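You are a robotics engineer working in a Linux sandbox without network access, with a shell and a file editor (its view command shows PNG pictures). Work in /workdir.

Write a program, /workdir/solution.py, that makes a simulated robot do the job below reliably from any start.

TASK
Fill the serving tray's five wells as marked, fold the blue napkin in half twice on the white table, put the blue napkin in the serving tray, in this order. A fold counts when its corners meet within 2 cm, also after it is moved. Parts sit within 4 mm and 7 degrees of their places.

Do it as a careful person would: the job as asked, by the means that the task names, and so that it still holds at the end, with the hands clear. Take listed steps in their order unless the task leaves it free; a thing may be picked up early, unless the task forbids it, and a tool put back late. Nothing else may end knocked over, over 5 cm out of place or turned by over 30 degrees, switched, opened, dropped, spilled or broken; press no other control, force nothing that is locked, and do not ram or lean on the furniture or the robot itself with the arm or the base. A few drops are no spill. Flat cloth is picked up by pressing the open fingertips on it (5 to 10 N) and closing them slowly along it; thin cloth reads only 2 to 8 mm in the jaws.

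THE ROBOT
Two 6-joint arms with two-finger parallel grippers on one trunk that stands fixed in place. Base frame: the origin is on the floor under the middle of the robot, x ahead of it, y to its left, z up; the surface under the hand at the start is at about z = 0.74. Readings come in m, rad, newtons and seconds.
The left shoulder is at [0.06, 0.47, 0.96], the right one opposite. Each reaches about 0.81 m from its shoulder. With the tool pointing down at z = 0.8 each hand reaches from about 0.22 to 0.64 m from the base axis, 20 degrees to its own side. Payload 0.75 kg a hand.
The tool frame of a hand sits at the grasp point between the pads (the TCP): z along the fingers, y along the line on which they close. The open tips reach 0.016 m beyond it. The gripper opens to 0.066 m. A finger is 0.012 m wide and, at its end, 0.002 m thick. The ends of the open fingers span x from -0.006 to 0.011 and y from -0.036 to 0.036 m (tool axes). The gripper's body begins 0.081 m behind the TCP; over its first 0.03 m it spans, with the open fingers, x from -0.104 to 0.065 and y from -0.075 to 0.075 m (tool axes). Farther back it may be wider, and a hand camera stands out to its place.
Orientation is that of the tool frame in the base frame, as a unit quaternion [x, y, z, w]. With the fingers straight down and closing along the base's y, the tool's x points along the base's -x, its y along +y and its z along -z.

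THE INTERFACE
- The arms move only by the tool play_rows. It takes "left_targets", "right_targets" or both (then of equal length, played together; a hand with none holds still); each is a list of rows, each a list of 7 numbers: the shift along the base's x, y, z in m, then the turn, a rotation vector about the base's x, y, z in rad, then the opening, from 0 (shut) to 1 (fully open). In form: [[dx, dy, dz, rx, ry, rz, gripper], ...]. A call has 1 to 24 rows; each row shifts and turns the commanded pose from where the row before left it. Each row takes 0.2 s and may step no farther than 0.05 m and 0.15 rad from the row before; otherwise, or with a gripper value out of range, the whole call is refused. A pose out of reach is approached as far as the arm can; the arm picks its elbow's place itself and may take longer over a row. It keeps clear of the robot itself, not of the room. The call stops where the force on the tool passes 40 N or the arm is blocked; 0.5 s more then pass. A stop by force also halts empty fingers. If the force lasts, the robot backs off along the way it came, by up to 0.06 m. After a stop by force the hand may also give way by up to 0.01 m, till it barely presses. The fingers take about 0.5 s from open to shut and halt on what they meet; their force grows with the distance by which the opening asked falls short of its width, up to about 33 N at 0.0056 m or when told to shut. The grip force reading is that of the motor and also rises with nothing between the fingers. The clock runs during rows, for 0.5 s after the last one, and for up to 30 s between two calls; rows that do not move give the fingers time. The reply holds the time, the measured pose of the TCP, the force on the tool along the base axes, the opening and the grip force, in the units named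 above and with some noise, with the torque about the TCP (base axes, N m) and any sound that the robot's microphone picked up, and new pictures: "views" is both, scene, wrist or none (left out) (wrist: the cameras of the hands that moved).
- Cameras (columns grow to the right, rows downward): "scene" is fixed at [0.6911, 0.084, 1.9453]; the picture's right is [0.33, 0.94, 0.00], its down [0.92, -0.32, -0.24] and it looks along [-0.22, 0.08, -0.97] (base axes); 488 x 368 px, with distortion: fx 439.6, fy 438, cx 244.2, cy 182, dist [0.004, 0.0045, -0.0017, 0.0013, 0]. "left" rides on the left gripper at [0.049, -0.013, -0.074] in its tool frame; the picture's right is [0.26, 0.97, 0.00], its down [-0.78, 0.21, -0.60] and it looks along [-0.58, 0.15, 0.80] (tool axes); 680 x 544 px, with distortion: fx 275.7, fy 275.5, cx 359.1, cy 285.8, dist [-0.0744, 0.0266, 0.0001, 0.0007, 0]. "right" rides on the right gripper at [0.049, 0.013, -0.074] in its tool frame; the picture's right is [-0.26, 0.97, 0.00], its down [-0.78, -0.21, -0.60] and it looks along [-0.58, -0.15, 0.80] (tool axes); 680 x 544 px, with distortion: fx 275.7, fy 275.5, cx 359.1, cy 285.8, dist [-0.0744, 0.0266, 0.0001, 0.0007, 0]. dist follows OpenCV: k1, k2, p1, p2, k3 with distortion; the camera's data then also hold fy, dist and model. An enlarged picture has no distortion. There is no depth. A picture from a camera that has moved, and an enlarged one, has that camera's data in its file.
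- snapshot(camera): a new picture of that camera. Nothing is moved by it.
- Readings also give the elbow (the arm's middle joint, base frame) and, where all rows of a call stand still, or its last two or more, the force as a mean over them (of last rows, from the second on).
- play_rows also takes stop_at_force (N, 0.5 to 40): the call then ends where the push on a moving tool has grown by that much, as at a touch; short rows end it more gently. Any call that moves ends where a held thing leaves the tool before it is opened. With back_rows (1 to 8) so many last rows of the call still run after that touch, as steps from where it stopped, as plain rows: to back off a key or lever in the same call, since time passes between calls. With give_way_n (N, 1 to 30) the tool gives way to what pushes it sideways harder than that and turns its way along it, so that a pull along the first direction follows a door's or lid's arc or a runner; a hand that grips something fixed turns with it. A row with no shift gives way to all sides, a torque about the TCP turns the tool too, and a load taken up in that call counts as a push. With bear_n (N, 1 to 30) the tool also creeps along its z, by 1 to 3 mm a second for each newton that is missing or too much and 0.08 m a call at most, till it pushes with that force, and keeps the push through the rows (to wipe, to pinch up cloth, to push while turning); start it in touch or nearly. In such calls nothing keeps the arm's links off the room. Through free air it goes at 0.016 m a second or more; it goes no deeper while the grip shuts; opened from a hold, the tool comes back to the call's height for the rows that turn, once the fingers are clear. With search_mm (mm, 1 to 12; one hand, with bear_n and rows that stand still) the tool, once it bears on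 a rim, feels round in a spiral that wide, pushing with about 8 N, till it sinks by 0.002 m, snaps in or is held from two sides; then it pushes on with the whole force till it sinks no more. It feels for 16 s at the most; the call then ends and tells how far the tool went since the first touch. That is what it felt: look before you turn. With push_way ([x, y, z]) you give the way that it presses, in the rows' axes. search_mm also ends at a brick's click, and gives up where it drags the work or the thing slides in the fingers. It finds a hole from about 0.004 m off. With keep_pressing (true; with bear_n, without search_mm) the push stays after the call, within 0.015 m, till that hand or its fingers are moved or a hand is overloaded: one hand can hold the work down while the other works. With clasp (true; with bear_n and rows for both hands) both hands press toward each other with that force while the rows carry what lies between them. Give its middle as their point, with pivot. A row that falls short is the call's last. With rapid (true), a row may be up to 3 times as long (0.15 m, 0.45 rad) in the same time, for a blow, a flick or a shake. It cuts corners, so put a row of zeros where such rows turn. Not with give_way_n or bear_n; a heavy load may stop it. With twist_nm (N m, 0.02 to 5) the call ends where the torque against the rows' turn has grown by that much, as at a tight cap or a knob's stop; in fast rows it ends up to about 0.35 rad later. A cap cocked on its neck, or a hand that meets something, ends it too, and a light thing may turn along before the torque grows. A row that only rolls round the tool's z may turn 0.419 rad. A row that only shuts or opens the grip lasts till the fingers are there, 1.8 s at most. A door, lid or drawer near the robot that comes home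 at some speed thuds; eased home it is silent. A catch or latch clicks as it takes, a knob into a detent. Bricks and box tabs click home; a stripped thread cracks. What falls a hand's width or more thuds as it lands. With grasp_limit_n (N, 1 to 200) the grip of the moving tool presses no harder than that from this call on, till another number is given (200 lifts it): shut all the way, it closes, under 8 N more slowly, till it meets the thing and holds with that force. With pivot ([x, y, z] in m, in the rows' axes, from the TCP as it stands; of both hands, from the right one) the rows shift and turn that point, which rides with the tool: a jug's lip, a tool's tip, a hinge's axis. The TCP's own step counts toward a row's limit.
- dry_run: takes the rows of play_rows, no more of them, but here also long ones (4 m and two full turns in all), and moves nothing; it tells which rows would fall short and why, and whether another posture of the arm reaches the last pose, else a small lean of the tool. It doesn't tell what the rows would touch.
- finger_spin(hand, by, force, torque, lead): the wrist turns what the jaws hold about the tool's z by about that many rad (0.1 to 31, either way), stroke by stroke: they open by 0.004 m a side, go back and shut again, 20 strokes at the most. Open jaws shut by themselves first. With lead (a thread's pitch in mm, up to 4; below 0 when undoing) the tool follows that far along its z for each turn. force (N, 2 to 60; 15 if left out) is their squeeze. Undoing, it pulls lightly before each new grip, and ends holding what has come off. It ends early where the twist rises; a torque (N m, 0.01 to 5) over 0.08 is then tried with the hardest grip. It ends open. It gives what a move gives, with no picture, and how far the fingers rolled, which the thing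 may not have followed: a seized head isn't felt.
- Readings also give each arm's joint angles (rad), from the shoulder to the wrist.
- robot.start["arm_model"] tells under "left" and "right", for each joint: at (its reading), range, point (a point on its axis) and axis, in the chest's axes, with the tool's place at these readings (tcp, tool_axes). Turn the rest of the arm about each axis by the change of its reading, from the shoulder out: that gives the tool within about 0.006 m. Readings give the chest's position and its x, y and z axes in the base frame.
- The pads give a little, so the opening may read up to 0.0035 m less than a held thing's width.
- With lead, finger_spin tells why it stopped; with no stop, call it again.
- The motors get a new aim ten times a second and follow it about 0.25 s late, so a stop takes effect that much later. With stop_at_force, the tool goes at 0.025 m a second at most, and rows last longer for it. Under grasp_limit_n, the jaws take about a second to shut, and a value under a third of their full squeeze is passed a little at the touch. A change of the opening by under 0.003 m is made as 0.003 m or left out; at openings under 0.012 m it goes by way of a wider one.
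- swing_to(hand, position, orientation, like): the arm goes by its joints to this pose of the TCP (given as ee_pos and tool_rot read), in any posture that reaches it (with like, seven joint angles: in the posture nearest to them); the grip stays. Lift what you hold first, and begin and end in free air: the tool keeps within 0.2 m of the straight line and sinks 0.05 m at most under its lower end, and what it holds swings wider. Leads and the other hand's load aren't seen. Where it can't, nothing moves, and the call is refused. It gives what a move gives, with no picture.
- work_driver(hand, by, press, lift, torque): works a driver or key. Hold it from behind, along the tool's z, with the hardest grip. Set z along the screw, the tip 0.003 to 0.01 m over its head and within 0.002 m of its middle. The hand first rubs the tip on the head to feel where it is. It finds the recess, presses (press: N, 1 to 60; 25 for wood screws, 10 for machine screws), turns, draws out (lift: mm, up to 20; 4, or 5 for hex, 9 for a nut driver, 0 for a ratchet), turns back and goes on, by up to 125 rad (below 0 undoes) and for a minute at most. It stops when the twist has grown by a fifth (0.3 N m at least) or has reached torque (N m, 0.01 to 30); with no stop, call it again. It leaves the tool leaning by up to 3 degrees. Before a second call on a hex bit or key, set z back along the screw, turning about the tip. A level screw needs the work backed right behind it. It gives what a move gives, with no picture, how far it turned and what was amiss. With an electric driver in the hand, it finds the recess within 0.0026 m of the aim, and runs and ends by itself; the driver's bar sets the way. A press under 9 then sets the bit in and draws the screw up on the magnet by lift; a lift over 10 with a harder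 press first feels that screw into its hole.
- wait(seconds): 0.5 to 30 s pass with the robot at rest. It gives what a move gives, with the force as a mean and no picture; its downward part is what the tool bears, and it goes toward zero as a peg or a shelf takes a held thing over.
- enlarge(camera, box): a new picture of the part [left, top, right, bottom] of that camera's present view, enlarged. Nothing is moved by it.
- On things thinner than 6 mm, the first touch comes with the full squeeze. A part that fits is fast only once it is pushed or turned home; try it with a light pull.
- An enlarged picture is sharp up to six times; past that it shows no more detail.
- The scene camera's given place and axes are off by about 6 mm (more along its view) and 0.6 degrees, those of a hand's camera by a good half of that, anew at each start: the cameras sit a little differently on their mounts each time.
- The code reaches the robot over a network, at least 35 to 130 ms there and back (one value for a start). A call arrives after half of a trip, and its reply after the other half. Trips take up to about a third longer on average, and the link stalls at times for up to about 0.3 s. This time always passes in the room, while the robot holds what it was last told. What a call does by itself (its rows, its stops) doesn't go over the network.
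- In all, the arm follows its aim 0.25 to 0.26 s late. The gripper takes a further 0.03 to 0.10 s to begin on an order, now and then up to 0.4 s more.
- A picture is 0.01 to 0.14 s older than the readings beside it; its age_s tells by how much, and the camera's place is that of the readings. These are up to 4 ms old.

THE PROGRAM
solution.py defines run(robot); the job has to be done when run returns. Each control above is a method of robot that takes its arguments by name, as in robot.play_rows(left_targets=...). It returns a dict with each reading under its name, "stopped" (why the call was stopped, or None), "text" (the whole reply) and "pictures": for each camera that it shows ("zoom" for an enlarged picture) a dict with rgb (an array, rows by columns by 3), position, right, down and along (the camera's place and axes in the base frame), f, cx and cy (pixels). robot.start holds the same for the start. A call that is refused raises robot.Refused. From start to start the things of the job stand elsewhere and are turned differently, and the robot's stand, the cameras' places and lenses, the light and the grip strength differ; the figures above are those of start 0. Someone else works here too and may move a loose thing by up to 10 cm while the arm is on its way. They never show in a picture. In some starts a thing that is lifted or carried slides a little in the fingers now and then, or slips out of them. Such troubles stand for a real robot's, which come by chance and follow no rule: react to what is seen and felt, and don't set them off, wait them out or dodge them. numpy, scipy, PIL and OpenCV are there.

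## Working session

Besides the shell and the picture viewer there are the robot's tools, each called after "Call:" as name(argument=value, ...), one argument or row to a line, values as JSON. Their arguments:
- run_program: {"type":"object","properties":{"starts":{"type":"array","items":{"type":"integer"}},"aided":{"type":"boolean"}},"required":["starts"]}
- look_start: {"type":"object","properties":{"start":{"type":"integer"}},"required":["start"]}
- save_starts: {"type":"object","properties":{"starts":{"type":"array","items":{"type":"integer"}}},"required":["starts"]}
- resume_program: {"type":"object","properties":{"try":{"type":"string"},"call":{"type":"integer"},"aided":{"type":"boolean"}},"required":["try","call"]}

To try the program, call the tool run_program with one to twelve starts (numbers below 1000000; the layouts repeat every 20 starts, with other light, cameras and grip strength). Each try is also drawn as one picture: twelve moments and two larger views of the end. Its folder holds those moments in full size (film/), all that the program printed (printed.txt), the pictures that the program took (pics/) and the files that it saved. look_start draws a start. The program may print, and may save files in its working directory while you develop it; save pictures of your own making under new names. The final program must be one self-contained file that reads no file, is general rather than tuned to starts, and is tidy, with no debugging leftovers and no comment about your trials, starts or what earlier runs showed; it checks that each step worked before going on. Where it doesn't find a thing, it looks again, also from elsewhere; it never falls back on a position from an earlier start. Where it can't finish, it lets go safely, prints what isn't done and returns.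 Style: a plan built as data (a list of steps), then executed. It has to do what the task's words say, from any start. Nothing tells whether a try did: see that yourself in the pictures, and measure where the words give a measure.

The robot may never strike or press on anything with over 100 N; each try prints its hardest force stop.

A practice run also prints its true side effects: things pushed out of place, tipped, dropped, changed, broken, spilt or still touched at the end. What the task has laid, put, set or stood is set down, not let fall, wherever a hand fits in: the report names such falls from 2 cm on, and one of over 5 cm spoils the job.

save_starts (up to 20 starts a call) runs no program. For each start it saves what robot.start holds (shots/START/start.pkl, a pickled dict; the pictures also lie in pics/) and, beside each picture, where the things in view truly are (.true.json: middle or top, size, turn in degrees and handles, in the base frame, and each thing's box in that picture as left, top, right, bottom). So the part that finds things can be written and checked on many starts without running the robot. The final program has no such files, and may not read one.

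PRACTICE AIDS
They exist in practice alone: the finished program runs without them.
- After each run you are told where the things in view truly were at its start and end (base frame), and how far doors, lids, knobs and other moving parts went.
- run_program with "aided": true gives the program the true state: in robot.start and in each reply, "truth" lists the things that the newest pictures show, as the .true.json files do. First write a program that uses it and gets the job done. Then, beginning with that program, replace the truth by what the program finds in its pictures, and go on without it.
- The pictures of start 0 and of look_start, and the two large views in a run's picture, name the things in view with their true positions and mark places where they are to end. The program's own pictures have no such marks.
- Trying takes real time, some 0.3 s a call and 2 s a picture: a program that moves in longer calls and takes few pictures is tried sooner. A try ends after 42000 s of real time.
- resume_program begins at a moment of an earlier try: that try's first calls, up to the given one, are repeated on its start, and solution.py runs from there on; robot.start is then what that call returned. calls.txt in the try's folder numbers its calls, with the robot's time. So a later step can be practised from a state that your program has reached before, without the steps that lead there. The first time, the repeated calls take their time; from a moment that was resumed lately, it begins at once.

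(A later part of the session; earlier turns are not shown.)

```bash
cd /workdir && sed -n 1,700p solution.py
```

```text
"""Fills the serving tray's wells, folds the napkin twice and lays it in the tray."""
import re
from collections import namedtuple
from contextlib import suppress

import cv2
import numpy as np
from scipy import ndimage
from scipy.interpolate import CubicHermiteSpline
from scipy.optimize import least_squares
from scipy.spatial.transform import Rotation

HANDS = ("left", "right")
X, Y, UP = np.eye(3)
TABLE_Z = 0.74


# ---------------------------------------------------------------- geometry

def turn(vector):
    return Rotation.from_rotvec(vector).as_matrix()


def turn_vector(matrix):
    return Rotation.from_matrix(matrix[:3, :3]).as_rotvec()


def pose(position=(0, 0, 0), axes=None):
    result = np.eye(4)
    result[:3, 3] = position
    if axes is not None:
        result[:3, :3] = axes[:3, :3]
    return result


def inverse(frame):
    return pose(-frame[:3, :3].T @ frame[:3, 3], frame[:3, :3].T)


def apply(frame, points):
    return np.asarray(points, float) @ frame[:3, :3].T + frame[:3, 3]


def nudged(frame, step, pivot=None):
    """The frame shifted by step[:3] and turned by step[3:] about the pivot (default: its origin)."""
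    pivot = frame[:3, 3] if pivot is None else pivot
    rotation = turn(step[3:6])
    return pose(pivot + step[:3] + rotation @ (frame[:3, 3] - pivot), rotation @ frame[:3, :3])


def gap(frame, other):
    """The step that takes the frame to the other one."""
    return np.r_[other[:3, 3] - frame[:3, 3], turn_vector(other[:3, :3] @ frame[:3, :3].T)]


def unit(vectors):
    return vectors / (np.linalg.norm(vectors, axis=-1, keepdims=True) + 1e-12)


def heading(vector):
    return np.arctan2(vector[1], vector[0])


def level(angle):
    return np.array([np.cos(angle), np.sin(angle), 0.0])


def wrap(angle):
    return (angle + np.pi) % (2 * np.pi) - np.pi


def pointing_down(yaw, lean=0.0):
    """Tool axes with the hand camera facing along yaw and the fingers leaning that way."""
    return turn(UP * yaw) @ turn([0, -lean, 0]) @ np.diag([-1.0, 1.0, -1.0])


def grid(*axes):
    return np.stack(np.meshgrid(*axes, indexing="ij"), -1).reshape(-1, len(axes))


# ---------------------------------------------------------------- pictures

class View:
    """A picture together with its lens and the place of its camera."""

    def __init__(self, picture):
        self.rgb = np.asarray(picture["rgb"], np.float32)
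        self.size = np.array(self.rgb.shape[1::-1])
        axes = np.stack([picture["right"], picture["down"], picture["along"]], 1)
        self.camera = pose(picture["position"], Rotation.from_matrix(axes).as_matrix())
        self.focal = np.array([picture["f"], picture.get("fy", picture["f"])])
        self.middle = np.array([picture["cx"], picture["cy"]])
        self.dist = np.array(picture.get("dist", np.zeros(5)), float)
        self.hidden = np.zeros(self.rgb.shape[:2], np.uint8)
        self.whites = np.percentile(self.rgb[::4, ::4], 95, axis=(0, 1))
        self.white = self.whites[1]
        self._blurred = {}

    def project(self, points, camera=None):
        local = apply(inverse(self.camera if camera is None else camera), points)
        return self.pixels(local)

    def pixels(self, local):
        depth = np.maximum(local[..., 2], 0.3 * np.linalg.norm(local, axis=-1))
        x, y = local[..., 0] / depth, local[..., 1] / depth
        k1, k2, p1, p2, k3 = self.dist
        r = x * x + y * y
        gain = 1 + r * (k1 + r * (k2 + r * k3))
        bent = np.stack([x * gain + 2 * p1 * x * y + p2 * (r + 2 * x * x),
                         y * gain + p1 * (r + 2 * y * y) + 2 * p2 * x * y], -1)
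        return bent * self.focal + self.middle

    def on_plane(self, pixels, height, camera=None):
        camera = self.camera if camera is None else camera
        flat = (np.asarray(pixels, float).reshape(-1, 1, 2) - self.middle) / self.focal
        flat = cv2.undistortPoints(flat, np.eye(3), self.dist).reshape(-1, 2)
        rays = np.c_[flat, np.ones(len(flat))] @ camera[:3, :3].T
        return camera[:3, 3] + rays * ((height - camera[2, 3]) / rays[:, 2:])

    def sees(self, pixels, margin=3):
        inside = ((pixels > margin) & (pixels < self.size - 1 - margin)).all(-1)
        index = np.clip(pixels, 0, self.size - 1).astype(int)
        return inside & (self.hidden[index[..., 1], index[..., 0]] == 0)

    def colour(self, pixels, blur=0.7):
        if blur not in self._blurred:
            self._blurred[blur] = cv2.GaussianBlur(self.rgb, (0, 0), blur)
        return sample(self._blurred[blur], pixels)


def sample(image, pixels):
    """The image's values at these pixel positions, interpolated."""
    flat = np.asarray(pixels, np.float32).reshape(-1, 2)
    padded = np.pad(flat, ((0, -len(flat) % 1024 or 1024 * (len(flat) == 0)), (0, 0))).reshape(-1, 1024, 2)
    values = cv2.remap(image, padded, None, cv2.INTER_LINEAR, borderMode=cv2.BORDER_REPLICATE)
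    return values.reshape(-1, *image.shape[2:])[:len(flat)].reshape(*np.shape(pixels)[:-1], *image.shape[2:])


class Edges:
    """Points on a thing's edges, each with its direction and its look.

    A look is the change of log colour from the edge's left to its right, then the least brightness of its lighter
    side as a share of the picture's white.
    """

    def __init__(self, points=(), tangents=(), looks=()):
        self.points, self.tangents = np.reshape(points, (-1, 3)), np.reshape(tangents, (-1, 3))
        self.looks = np.reshape(looks, (-1, 4))

    def __len__(self):
        return len(self.points)

    def __add__(self, other):
        return Edges(np.r_[self.points, other.points], np.r_[self.tangents, other.tangents],
                     np.r_[self.looks, other.looks])

    def __getitem__(self, index):
        return Edges(self.points[index], self.tangents[index], self.looks[index])

    def moved(self, frame):
        return Edges(apply(frame, self.points), self.tangents @ frame[:3, :3].T, self.looks)

    @staticmethod
    def line(start, end, look, count):
        start, end = np.array(start, float), np.array(end, float)
        shares = (np.arange(count)[:, None] + 1) / (count + 1)
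        return Edges(start + shares * (end - start), [unit(end - start)] * count, [look] * count)

    @staticmethod
    def circle(middle, radius, look, count):
        angles = np.arange(count) * 2 * np.pi / count
        radial = np.stack([np.cos(angles), np.sin(angles), 0 * angles], 1)
        return Edges(middle + radius * radial, np.cross(UP, radial), [look] * count)

    def in_picture(self, view, camera):
        """Pixel positions, and the unit normals that point to each edge's right."""
        pixels = view.project(self.points, camera)
        along = unit(view.project(self.points + 1e-4 * self.tangents, camera) - pixels)
        return pixels, np.stack([-along[:, 1], along[:, 0]], 1)


def likeness(view, left, right, looks):
    """Near 1 where the colours left and right of an edge have the expected look, 0 or less where they don't."""
    seen, expected = np.log((right + 8) / (left + 8)), looks[..., :3]
    dot = np.einsum("...i,...i", seen, expected)
    power = (expected ** 2).sum(-1)
    astray = np.maximum(np.einsum("...i,...i", seen, seen) - dot ** 2 / power, 0) / power
    score = np.clip(dot / power, -0.3, 1.0) - 1.5 * np.minimum(np.sqrt(astray), 0.4) * (dot > 0)
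    light = np.maximum(left[..., 1], right[..., 1]) >= looks[..., 3] * view.white
    return np.where(light, score, np.minimum(score, 0))


def locate_edges(view, edges, camera, radius):
    """Where each edge lies in the picture, sought along its normal; also which were in view and which were found."""
    pixels, normals = edges.in_picture(view, camera)
    offsets = np.arange(-radius - 2, radius + 2.01, 0.5)
    colours = view.colour(pixels[:, None] + normals[:, None] * offsets[:, None])
    score = likeness(view, colours[:, :-8], colours[:, 8:], edges.looks[:, None])
    slope = np.maximum(((colours[:, 6:-2] - colours[:, 2:-6]) * unit(edges.looks[:, None, :3])).sum(-1), 0)
    offsets = offsets[4:-4]
    merit = np.maximum(score, 0) * np.sqrt(slope) * np.exp(-0.5 * (offsets / (radius + 1)) ** 2)
    best = merit.argmax(1)
    near = slope * (abs(offsets - offsets[best][:, None]) <= 2)
    weights = np.maximum(near - 0.6 * near.max(1, keepdims=True), 0) + 1e-9 * (offsets == offsets[best][:, None])
    shift = (weights * offsets).sum(1) / weights.sum(1)
    visible = view.sees(pixels + 3 * normals) & view.sees(pixels - 3 * normals)
    found = visible & (score[np.arange(len(best)), best] > 0.25) & (abs(shift) < radius - 0.25)
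    return pixels + normals * shift[:, None], normals, visible, found


class Fit:
    """Parameters refined till a model's edges lie on those of a picture.

    edges_at(parameters) gives the edges and camera_at(parameters) the camera's pose among them. The parameters are
    scaled so that each is expected to be about 1 or less, and are held toward zero by that much.
    """

    def __init__(self, view, edges_at, camera_at, guess, radii=(8, 5, 3, 3)):
        x = np.array(guess, float)
        for radius in radii:
            targets, normals, visible, found = locate_edges(view, edges_at(x), camera_at(x), radius)

            def misfit(y):
                return ((view.project(edges_at(y).points, camera_at(y)) - targets) * normals).sum(1)[found]

            errors = misfit(x)
            slopes = np.stack([(misfit(x + 1e-3 * row) - errors) * 1e3 for row in np.eye(len(x))], 1)
            for _ in range(4):
                weights = 1 / (1 + (errors / (0.25 * radius)) ** 2) / 1.5 ** 2
                normal = slopes.T @ (slopes * weights[:, None]) + np.eye(len(x))
                x -= np.linalg.solve(normal, slopes.T @ (weights * errors) + x)
                errors = misfit(x)
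        self.x, self.covariance = x, np.linalg.inv(normal)
        self.count = int((abs(errors) < 1.2).sum())
        self.share = self.count / max(visible.sum(), 1)


def best_camera(view, edges, camera, pivot, steps, width):
    """Of the camera's poses after these steps about the pivot, the one under which the edges match best."""
    edges = edges[view.sees(view.project(edges.points, camera), -20)]
    if len(edges) < 10:
        return camera
    edges = edges[::len(edges) // 200 + 1]
    _, normals = edges.in_picture(view, camera)
    scores = []
    for chunk in np.array_split(steps, len(steps) // 400 + 1):
        turns = Rotation.from_rotvec(chunk[:, 3:]).as_matrix()
        places = pivot + chunk[:, :3] + turns @ (camera[:3, 3] - pivot)
        pixels = view.pixels((edges.points - places[:, None]) @ (turns @ camera[:3, :3]))
        left, right = (view.colour(pixels + side * width * normals, width / 2) for side in (-1, 1))
        scores.append((likeness(view, left, right, edges.looks) * view.sees(pixels)).sum(1))
    return nudged(camera, steps[np.concatenate(scores).argmax()], pivot)


# ---------------------------------------------------------------- the arms

FULL_OPENING, THINNEST_HOLD = 0.066, 0.0009
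TIP = np.array([0.0035, 0.0, 0.016])
FINGER_OUTLINE = np.array([[0.01593, 0.01748, -0.02], [0.00856, 0.0005, 0.01757],
                           [-0.00134, 0.00007, 0.01647], [-0.02433, 0.00638, -0.048]])
FINGER_LOOK = (1.0, 0.9, 0.9, 0.0)
MOVING_JOINTS = [0, 1, 3, 4, 5, 6]
LONGEST_SPAN = 0.586


class Trouble(Exception):
    """A step did not work out."""


def finger_outlines(width):
    return [(FINGER_OUTLINE + [0, width / 2, 0]) * [1, side, 1] for side in (-1, 1)]


def finger_edges(width):
    edges = Edges()
    for outline in finger_outlines(width):
        for index, count in enumerate((14, 5, 20)):
            ends = outline[index:index + 2]
            edges += Edges.line(*(ends if outline[0, 1] > 0 else ends[::-1]), FINGER_LOOK, count)
    return edges


class Arm:
    """One arm: its kinematics, and what the pictures have shown of how its tool truly lies.

    The error of the readings is put down to offsets of the six joints, of the tool on the wrist, and of the whole arm
    in the scene camera's frame. Each fitted hand picture refines these offsets.
    """

    SPREAD = np.r_[0.012, 0.012, 0.015, 0.03, 0.025, 0.04, [0.001] * 3, 0.004, 0.004, 0.01, 0.015, 0.015, 0.002, 0.012]
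    UNEXPLAINED = np.r_[[0.001] * 3, [0.003] * 3]

    def __init__(self, name, start):
        self.name, self.hand = name, 1 if name == "right" else -1
        model = start["arm_model"][name]
        chest = pose(start["chest position"], np.array(start["chest axes"]).T)
        self.joint_points = apply(chest, np.array(model["point"])[MOVING_JOINTS])
        self.joint_axes = unit(np.array(model["axis"])[MOVING_JOINTS] @ chest[:3, :3].T)
        self.rest_angles = np.array(model["at"])[MOVING_JOINTS]
        self.limits = np.array(model["range"])[MOVING_JOINTS]
        self.rest_tool = chest @ pose(model["tcp"], Rotation.from_matrix(np.array(model["tool_axes"]).T).as_matrix())
        self.shoulder = self.joint_points[1]
        self.wrist = apply(inverse(self.rest_tool), self.joint_points[4])
        self.offsets = np.zeros(len(self.SPREAD))
        self.covariance = np.diag(self.SPREAD ** 2)
        self.extra = np.zeros(6)
        self.read(start)
        self.senses = np.zeros(6)
        self.restart(nudged(self.reading, 0.85 * self.lead(self.angles)))
        self.opening = min(self.width, FULL_OPENING)
        self.mount = inverse(self.reading) @ View(start["pictures"][name]).camera
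        self.mount_share = 0.5

    def read(self, reply):
        name = self.name
        self.reading = pose(reply[name + "_ee_pos"], Rotation.from_quat(reply[name + "_tool_rot"]).as_matrix())
        self.angles = np.array(reply[name + "_joint angles"])[MOVING_JOINTS]
        self.width = reply[name + "_width"]

    def restart(self, command):
        """Takes note that the robot holds this command and has come to rest."""
        self.command, self.aim, self.trim = command, self.reading, np.zeros(6)

    def correct(self):
        """Takes what the arm has fallen short of its aim as something to make up for in the next short moves."""
        self.trim, self.aim = self.trim + gap(self.reading, self.aim), self.reading

    def lead(self, angles):
        """How far the command has to be ahead of the reading to make up for weight and for the joints' friction."""
        tool, slopes = self.kinematics(angles)
        lever = -slopes[2] - np.cross(slopes[3:].T, tool[:3, :3] @ self.wrist)[:, 2]
        sag = [0, 3.02 * lever[1] - 0.23, 0.98 * lever[2] + 0.21, 0, 0.04 - 2.24 * slopes[2, 4], 0]
        slack = np.array([0.25, 0.03 + 1.46 * lever[1], 0.47, 0.12, 0.08, 0.32])
        return slopes @ np.radians(0.9 * slack * self.senses - sag)

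    def rows(self, plan, plain):
        """The rows of play_rows for a list of readings with their openings, and the command after each of them.

        Plain rows keep the lead as it is. A row that moves the fingers gets a small shift, or it would wait for them.
        """
        rows, commands, aim, angles, opening = [], [self.command], self.aim, self.angles_for(self.aim), self.opening
< truncated lines 342-408 >
...range(1, stages) / max(stages, 1):
            turned = self.kinematics(angles[0] + share * (angles[1] - angles[0]))[0]
            way += straight(way[-1], pose(between(start, end, share)[:3, 3], turned), step)
        return way[1:] + straight(way[-1], end, step)

    def route(self, tools, step):
        """Readings that lead through these true poses."""
        way = [self.aim]
        for tool in tools:
            way += self.way_between(way[-1], self.reading_for(tool), step)
        return way[1:]

    def span(self, tool):
        """How far the arm is stretched; a wrist below the shoulder counts for more, as the shoulder nears its stop."""
        reach = apply(tool, self.wrist) - self.shoulder - self.shift
        return np.linalg.norm(reach) + 0.28 * max(0.0, -reach[2])

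    @property
    def shift(self):
        """Where the base's origin lies by the scene camera's reckoning."""
        return self.offsets[12:15]

    def bearing(self, point):
        return heading(point - self.shoulder)

    def reaches(self, tool, spare=0.0):
        if self.span(tool) > LONGEST_SPAN - spare:
            return False
        angles = self.angles_for(self.reading_for(tool))
        return bool((angles > self.limits[:, 0] + 0.12).all() and (angles < self.limits[:, 1] - 0.12).all())

    def leaning(self, tool, axis=None, spare=0.0):
        """This pose, leant about the fingertips (and about the axis, if given) just enough to be in reach."""
        tip = apply(tool, TIP)
        axis = np.cross(UP, level(self.bearing(tip))) if axis is None else axis
        options = [nudged(tool, np.r_[0, 0, 0, axis * angle * way], tip)
                   for angle in np.arange(0, 1.0, 0.01) for way in (1, -1)]
        fitting = [option for option in options if self.span(option) <= LONGEST_SPAN - spare]
        return fitting[0] if fitting else min(options, key=self.span)

    def effects(self, reading, angles):
        """How each of the offsets shifts and turns the tool."""
        axes = np.kron(np.eye(2), reading[:3, :3])
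        about_up = np.r_[np.cross(UP, reading[:3, 3] - [0.5, 0.1, 0]), UP]
        return np.c_[self.kinematics(angles)[1], axes, np.eye(6)[:, :3], about_up]

    @property
    def tool(self):
        """Where the tool truly is."""
        return nudged(self.reading, self.effects(self.reading, self.angles) @ self.offsets + self.extra)

    @property
    def aim_tool(self):
        """Where the tool would truly be, had it reached its aim."""
        return nudged(self.tool, gap(self.reading, self.aim))

    def reading_for(self, tool, wrist=None):
        """The reading at which the tool truly has this pose."""
        error = self.effects(tool, self.angles_for(tool, wrist)) @ self.offsets + self.extra
        return nudged(tool, -error)

    def find_mount(self, view):
        """Finds where the hand camera sits on the tool from the outline of the fingers."""
        edges = finger_edges(self.width)
        across, along = np.arange(-0.010, 0.0101, 0.0014), np.arange(-0.018, 0.0181, 0.003)
        shifts = grid(across, across, along) @ self.mount[:3, :3].T
        rough = best_camera(view, edges, self.mount, np.zeros(3), np.c_[shifts, 0 * shifts], 4)
        spread = np.r_[[0.006] * 3, [0.005] * 3]
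        fit = Fit(view, lambda x: edges, lambda x: nudged(self.mount, x * spread), gap(self.mount, rough) / spread)
        if fit.share > self.mount_share and fit.count > 40:
            self.mount, self.mount_share = nudged(self.mount, fit.x * spread), fit.share

    def view(self, picture):
        """A hand picture with the camera's true pose as far as known, and the fingers marked as hiding the rest."""
        view = View(picture)
        if self.mount_share < 0.75 and self.width > 0.06:
            self.find_mount(view)
        view.camera = self.tool @ self.mount
        for back, tip, far_tip, root in finger_outlines(self.width):
            outline = np.r_[np.linspace(tip + 1.8 * (back - tip), tip, 8),
                            np.linspace(far_tip, far_tip + 1.3 * (root - far_tip), 8)]
            pixels = view.project(outline, self.mount)
            border = view.size[0] * (tip[1] > 0)
            rest = [[pixels[-1, 0], 2 * view.size[1]], [border, 2 * view.size[1]], [border, pixels[0, 1]]]
            cv2.fillPoly(view.hidden, [np.r_[pixels, rest].astype(np.int32)], 1)
        view.hidden = cv2.dilate(view.hidden, np.ones((5, 5)))
        return view

    def widen_doubt(self, share):
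        """Trusts the offsets less, so that the next picture is searched more widely and counts for more."""
        self.covariance = self.covariance + np.diag((share * self.SPREAD) ** 2)

    def take_bearings(self, view, edges_from, loose=0.0):
        """Refines the offsets from known edges in a hand picture; edges_from(eye) gives those seen from there.

        The thing with these edges may have slid by about the distance loose. Returns how it has moved, or None if
        the edges are not found.
        """
        effects = self.effects(self.reading, self.angles)
        root = np.linalg.cholesky(self.covariance)
        expected = effects @ self.offsets
        tool = nudged(self.reading, expected)
        slides = loose * np.eye(6)[:, [0, 1, 5]] * [1, 1, 3]
        steps = np.c_[effects @ root, np.diag(self.UNEXPLAINED), slides]
        camera, guess = tool @ self.mount, np.zeros(steps.shape[1])
        edges = edges_from(camera[:3, 3])
        doubt = np.linalg.norm(steps, axis=1)
        rough = camera
        if doubt[3:].max() > 0.02 or doubt[:3].max() > 0.006:
            shifts, turns = np.arange(-0.036, 0.0361, 0.006), np.arange(-0.12, 0.121, 0.03)
            rough = best_camera(view, edges, camera, tool[:3, 3], grid(shifts, shifts, [0], [0], [0], turns), 5)
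        if doubt[3:].max() > 0.012 or doubt[:3].max() > 0.003:
            shifts, turns = np.array([-0.005, 0, 0.005]), np.arange(-0.03, 0.031, 0.015)
            rough = best_camera(view, edges, rough, tool[:3, 3], grid(shifts, shifts, shifts, turns, turns, turns), 3)
            guess = np.linalg.pinv(steps) @ gap(tool, rough @ inverse(self.mount))
        fit = Fit(view, lambda x: edges, lambda x: nudged(self.reading, expected + steps @ x) @ self.mount, guess)
        if fit.count < 25 or fit.share < (0.3 if np.linalg.norm(fit.x) < 2 else 0.55) or np.linalg.norm(fit.x) > 6:
            return None
        size = len(self.offsets)
        self.offsets = self.offsets + root @ fit.x[:size]
        self.covariance = root @ fit.covariance[:size, :size] @ root.T
        self.widen_doubt(0.01)
        self.extra = self.UNEXPLAINED * fit.x[size:size + 6]
        view.camera = self.tool @ self.mount
        return nudged(np.eye(4), -slides @ fit.x[-3:], self.tool[:3, 3])


def between(start, end, share):
    return nudged(start, share * gap(start, end))


def straight(start, end, step):
    """Poses from after start up to end, no farther apart than step."""
    way = gap(start, end)
    count = int(max(1, np.ceil(np.linalg.norm(way[:3]) / step), np.ceil(np.linalg.norm(way[3:]) / 0.14)))
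    return [nudged(start, way * (index + 1) / count) for index in range(count)]


def raised(tool, height):
    return pose(tool[:3, 3] + UP * height, tool)


def tip_at(point, axes):
    """The tool pose that puts the middle between the fingertips at this point."""
    return pose(point - axes[:3, :3] @ TIP, axes)


class Body:
    """The robot: moves its arms to true poses and takes its pictures."""

    def __init__(self, robot):
        self.robot = robot
        self.arms = {name: Arm(name, robot.start) for name in HANDS}
        self.left, self.right = self.arms["left"], self.arms["right"]
        self.overview = View(robot.start["pictures"]["scene"])
        self.scene_shift = np.zeros(3)
        self.pictures = {}
        for arm in self.arms.values():
            arm.view(robot.start["pictures"][arm.name])

    def play(self, ways, openings=None, **options):
        """Plays a list of readings for each arm, a row each; returns why the arms stopped early, if they did.

        An arm's opening is one number, reached gradually, or a list with one for each row. Where an arm falls a
        little short of a row, the remaining rows are played all the same.
        """
        count = max(len(way) for way in ways.values())
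        plans = {}
        for arm, way in ways.items():
            opening = (openings or {}).get(arm, arm.opening)
            widths = opening if np.ndim(opening) else np.linspace(arm.opening, opening, count + 1)[1:]
            plans[arm] = list(zip(way + way[-1:] * (count - len(way)), widths))
        done = 0
        while done < count:
            last = min(done + 24, count)
            parts = {arm: arm.rows(plan[done:last], "bear_n" in options) for arm, plan in plans.items()}
            reply = self.robot.play_rows(**{arm.name + "_targets": rows for arm, (rows, _) in parts.items()},
                                         **{key: options[key] for key in options if last == count or key != "views"})
            short = re.search(r"out of reach.*?row (\d+)", reply["text"])
            played = int(short.group(1)) if short else last - done
            done += played
            self.pictures = reply["pictures"]
            for arm in self.arms.values():
                arm.read(reply)
            for arm, plan in plans.items():
                (arm.aim, arm.opening), arm.command = plan[done - 1], parts[arm][1][played - 1]
            astray = max(np.linalg.norm(gap(arm.reading, arm.aim)[:3]) for arm in plans)
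            for arm in plans:
                if reply["stopped"] or "bear_n" in options or f"{arm.name} hand out of" in reply["text"]:
                    arm.restart(arm.reading)
            if reply["stopped"]:
                return reply["stopped"]
            if short and astray > 0.04:
                raise Trouble("a pose is out of the arm's reach")
        return None

    def move(self, goals, openings=None, step=0.04, rest=0, **options):
        """Moves each arm through its true pose or list of them; the arms start together."""
        ways = {arm: arm.route(goal if isinstance(goal, list) else [goal], step) for arm, goal in goals.items()}
        return self.play({arm: way + way[-1:] * rest for arm, way in ways.items()}, openings, **options)

    def glide(self, arm, tools, step, **options):
        """Moves through true poses near the straight wrist, in more rows where the joints have to turn fast."""
        coarse = [arm.aim] + arm.route(tools, step)
        changes = abs(np.diff([arm.angles_for(tool) for tool in coarse], axis=0)).max(1)
        way = [between(start, end, share) for start, end, change in zip(coarse, coarse[1:], changes)
               for share in np.linspace(0, 1, int(min(5, change // 0.22 + 1)) + 1)[1:]]
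        stopped = self.play({arm: way + way[-1:]}, **options)
        arm.correct()
        return stopped

    def swing(self, arm, reading, wrist):
        """Goes by the joints to a reading, with the wrist bent down (1) or up (-1); by stages if that is refused."""
        start, end = arm.angles, arm.angles_for(reading, wrist)
        try:
            self.swing_joints(arm, end)
        except self.robot.Refused:
            for angles in np.linspace(start, end, 4)[1:]:
                self.swing_joints(arm, angles)
        if arm.angles[4] * wrist < 0:
            raise Trouble("the wrist did not turn over")

    def swing_joints(self, arm, angles):
        arm.senses = np.clip(arm.senses + (angles - arm.angles) / 0.001, -1, 1)
        reading = arm.kinematics(angles)[0]
        command = nudged(reading, arm.lead(angles))
        reply = self.robot.swing_to(hand=arm.name, position=command[:3, 3].tolist(),
                                    orientation=Rotation.from_matrix(command[:3, :3]).as_quat().tolist(),
                                    like=np.insert(angles, 2, 0.0).tolist())
        self.pictures = {}
        arm.read(reply)
        arm.aim = reading
        arm.restart(arm.reading if reply["stopped"] else command)
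        if reply["stopped"]:
            raise Trouble(f"an arm was stopped on its way ({reply['stopped']})")

    def grip(self, openings, rows=1, **options):
        return self.play({arm: [arm.aim] * rows for arm in openings}, openings, **options)

    def travel(self, goals, openings=None, **options):
        """Moves through free air and notes how far each arm fell short."""
        stopped = self.move(goals, openings, rest=1, **options)
        if stopped:
            raise Trouble(f"an arm was stopped on its way ({stopped})")
        for arm in goals:
            arm.correct()

    def ease(self, arm, point, target, step=0.006, **options):
        """Brings a point of the tool's frame to a target near by, with the shoulder's lift and the wrist alone.

        The tool tilts a little, but no stiff joint has to turn back against its friction.
        """
        angles, start, shift = arm.angles_for(arm.aim), apply(arm.aim, point), target - apply(arm.aim_tool, point)
        shares = np.linspace(0, 1, int(np.linalg.norm(shift) / step) + 2)[1:]
        way = [arm.bring(angles, [1, 3, 4], point, start + share * shift) for share in shares]
        stopped = self.play({arm: way + way[-1:]}, **options)
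        arm.correct()
        return stopped

    def hand_view(self, arm):
        """What the hand camera shows now."""
        if arm.name not in self.pictures:
            self.pictures.update(self.robot.snapshot(camera=arm.name)["pictures"])
        return arm.view(self.pictures[arm.name])

    def scene_view(self, points=None):
        """A new picture from the scene camera, enlarged round the points if there are any."""
        if points is None:
            view = View(self.robot.snapshot(camera="scene")["pictures"]["scene"])
        else:
            pixels = self.overview.project(points)
            low = np.clip(pixels.min(0), 0, self.overview.size - 20)
            high = np.clip(pixels.max(0), low + 20, self.overview.size)
            view = View(self.robot.enlarge(camera="scene", box=[int(v) for v in (*low, *high)])["pictures"]["zoom"])
        view.camera[:3, 3] += self.scene_shift
        return view


# ---------------------------------------------------------------- seeing the napkin

CHECK_LOOK = (0.85, 0.52, 0.17, 0.25)
CHECK_PITCH, STRIPE, CHECKS = 0.0603, 0.0133, 6
HALF_SIDE = CHECKS * CHECK_PITCH / 2
WORK_AREA = ((0.16, -0.42), (0.86, 0.62))


class Map:
    """A picture redrawn as seen from straight above, on a level plane; rows run along x and columns along y."""

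    def __init__(self, view, low, high, height, cell=0.001):
        self.low, self.cell, self.height = np.array(low[:2], float), cell, height
        axes = [np.arange(a, b, cell) for a, b in zip(low[:2], high[:2])]
        self.points = grid(*axes, [height]).reshape(len(axes[0]), len(axes[1]), 3)
```

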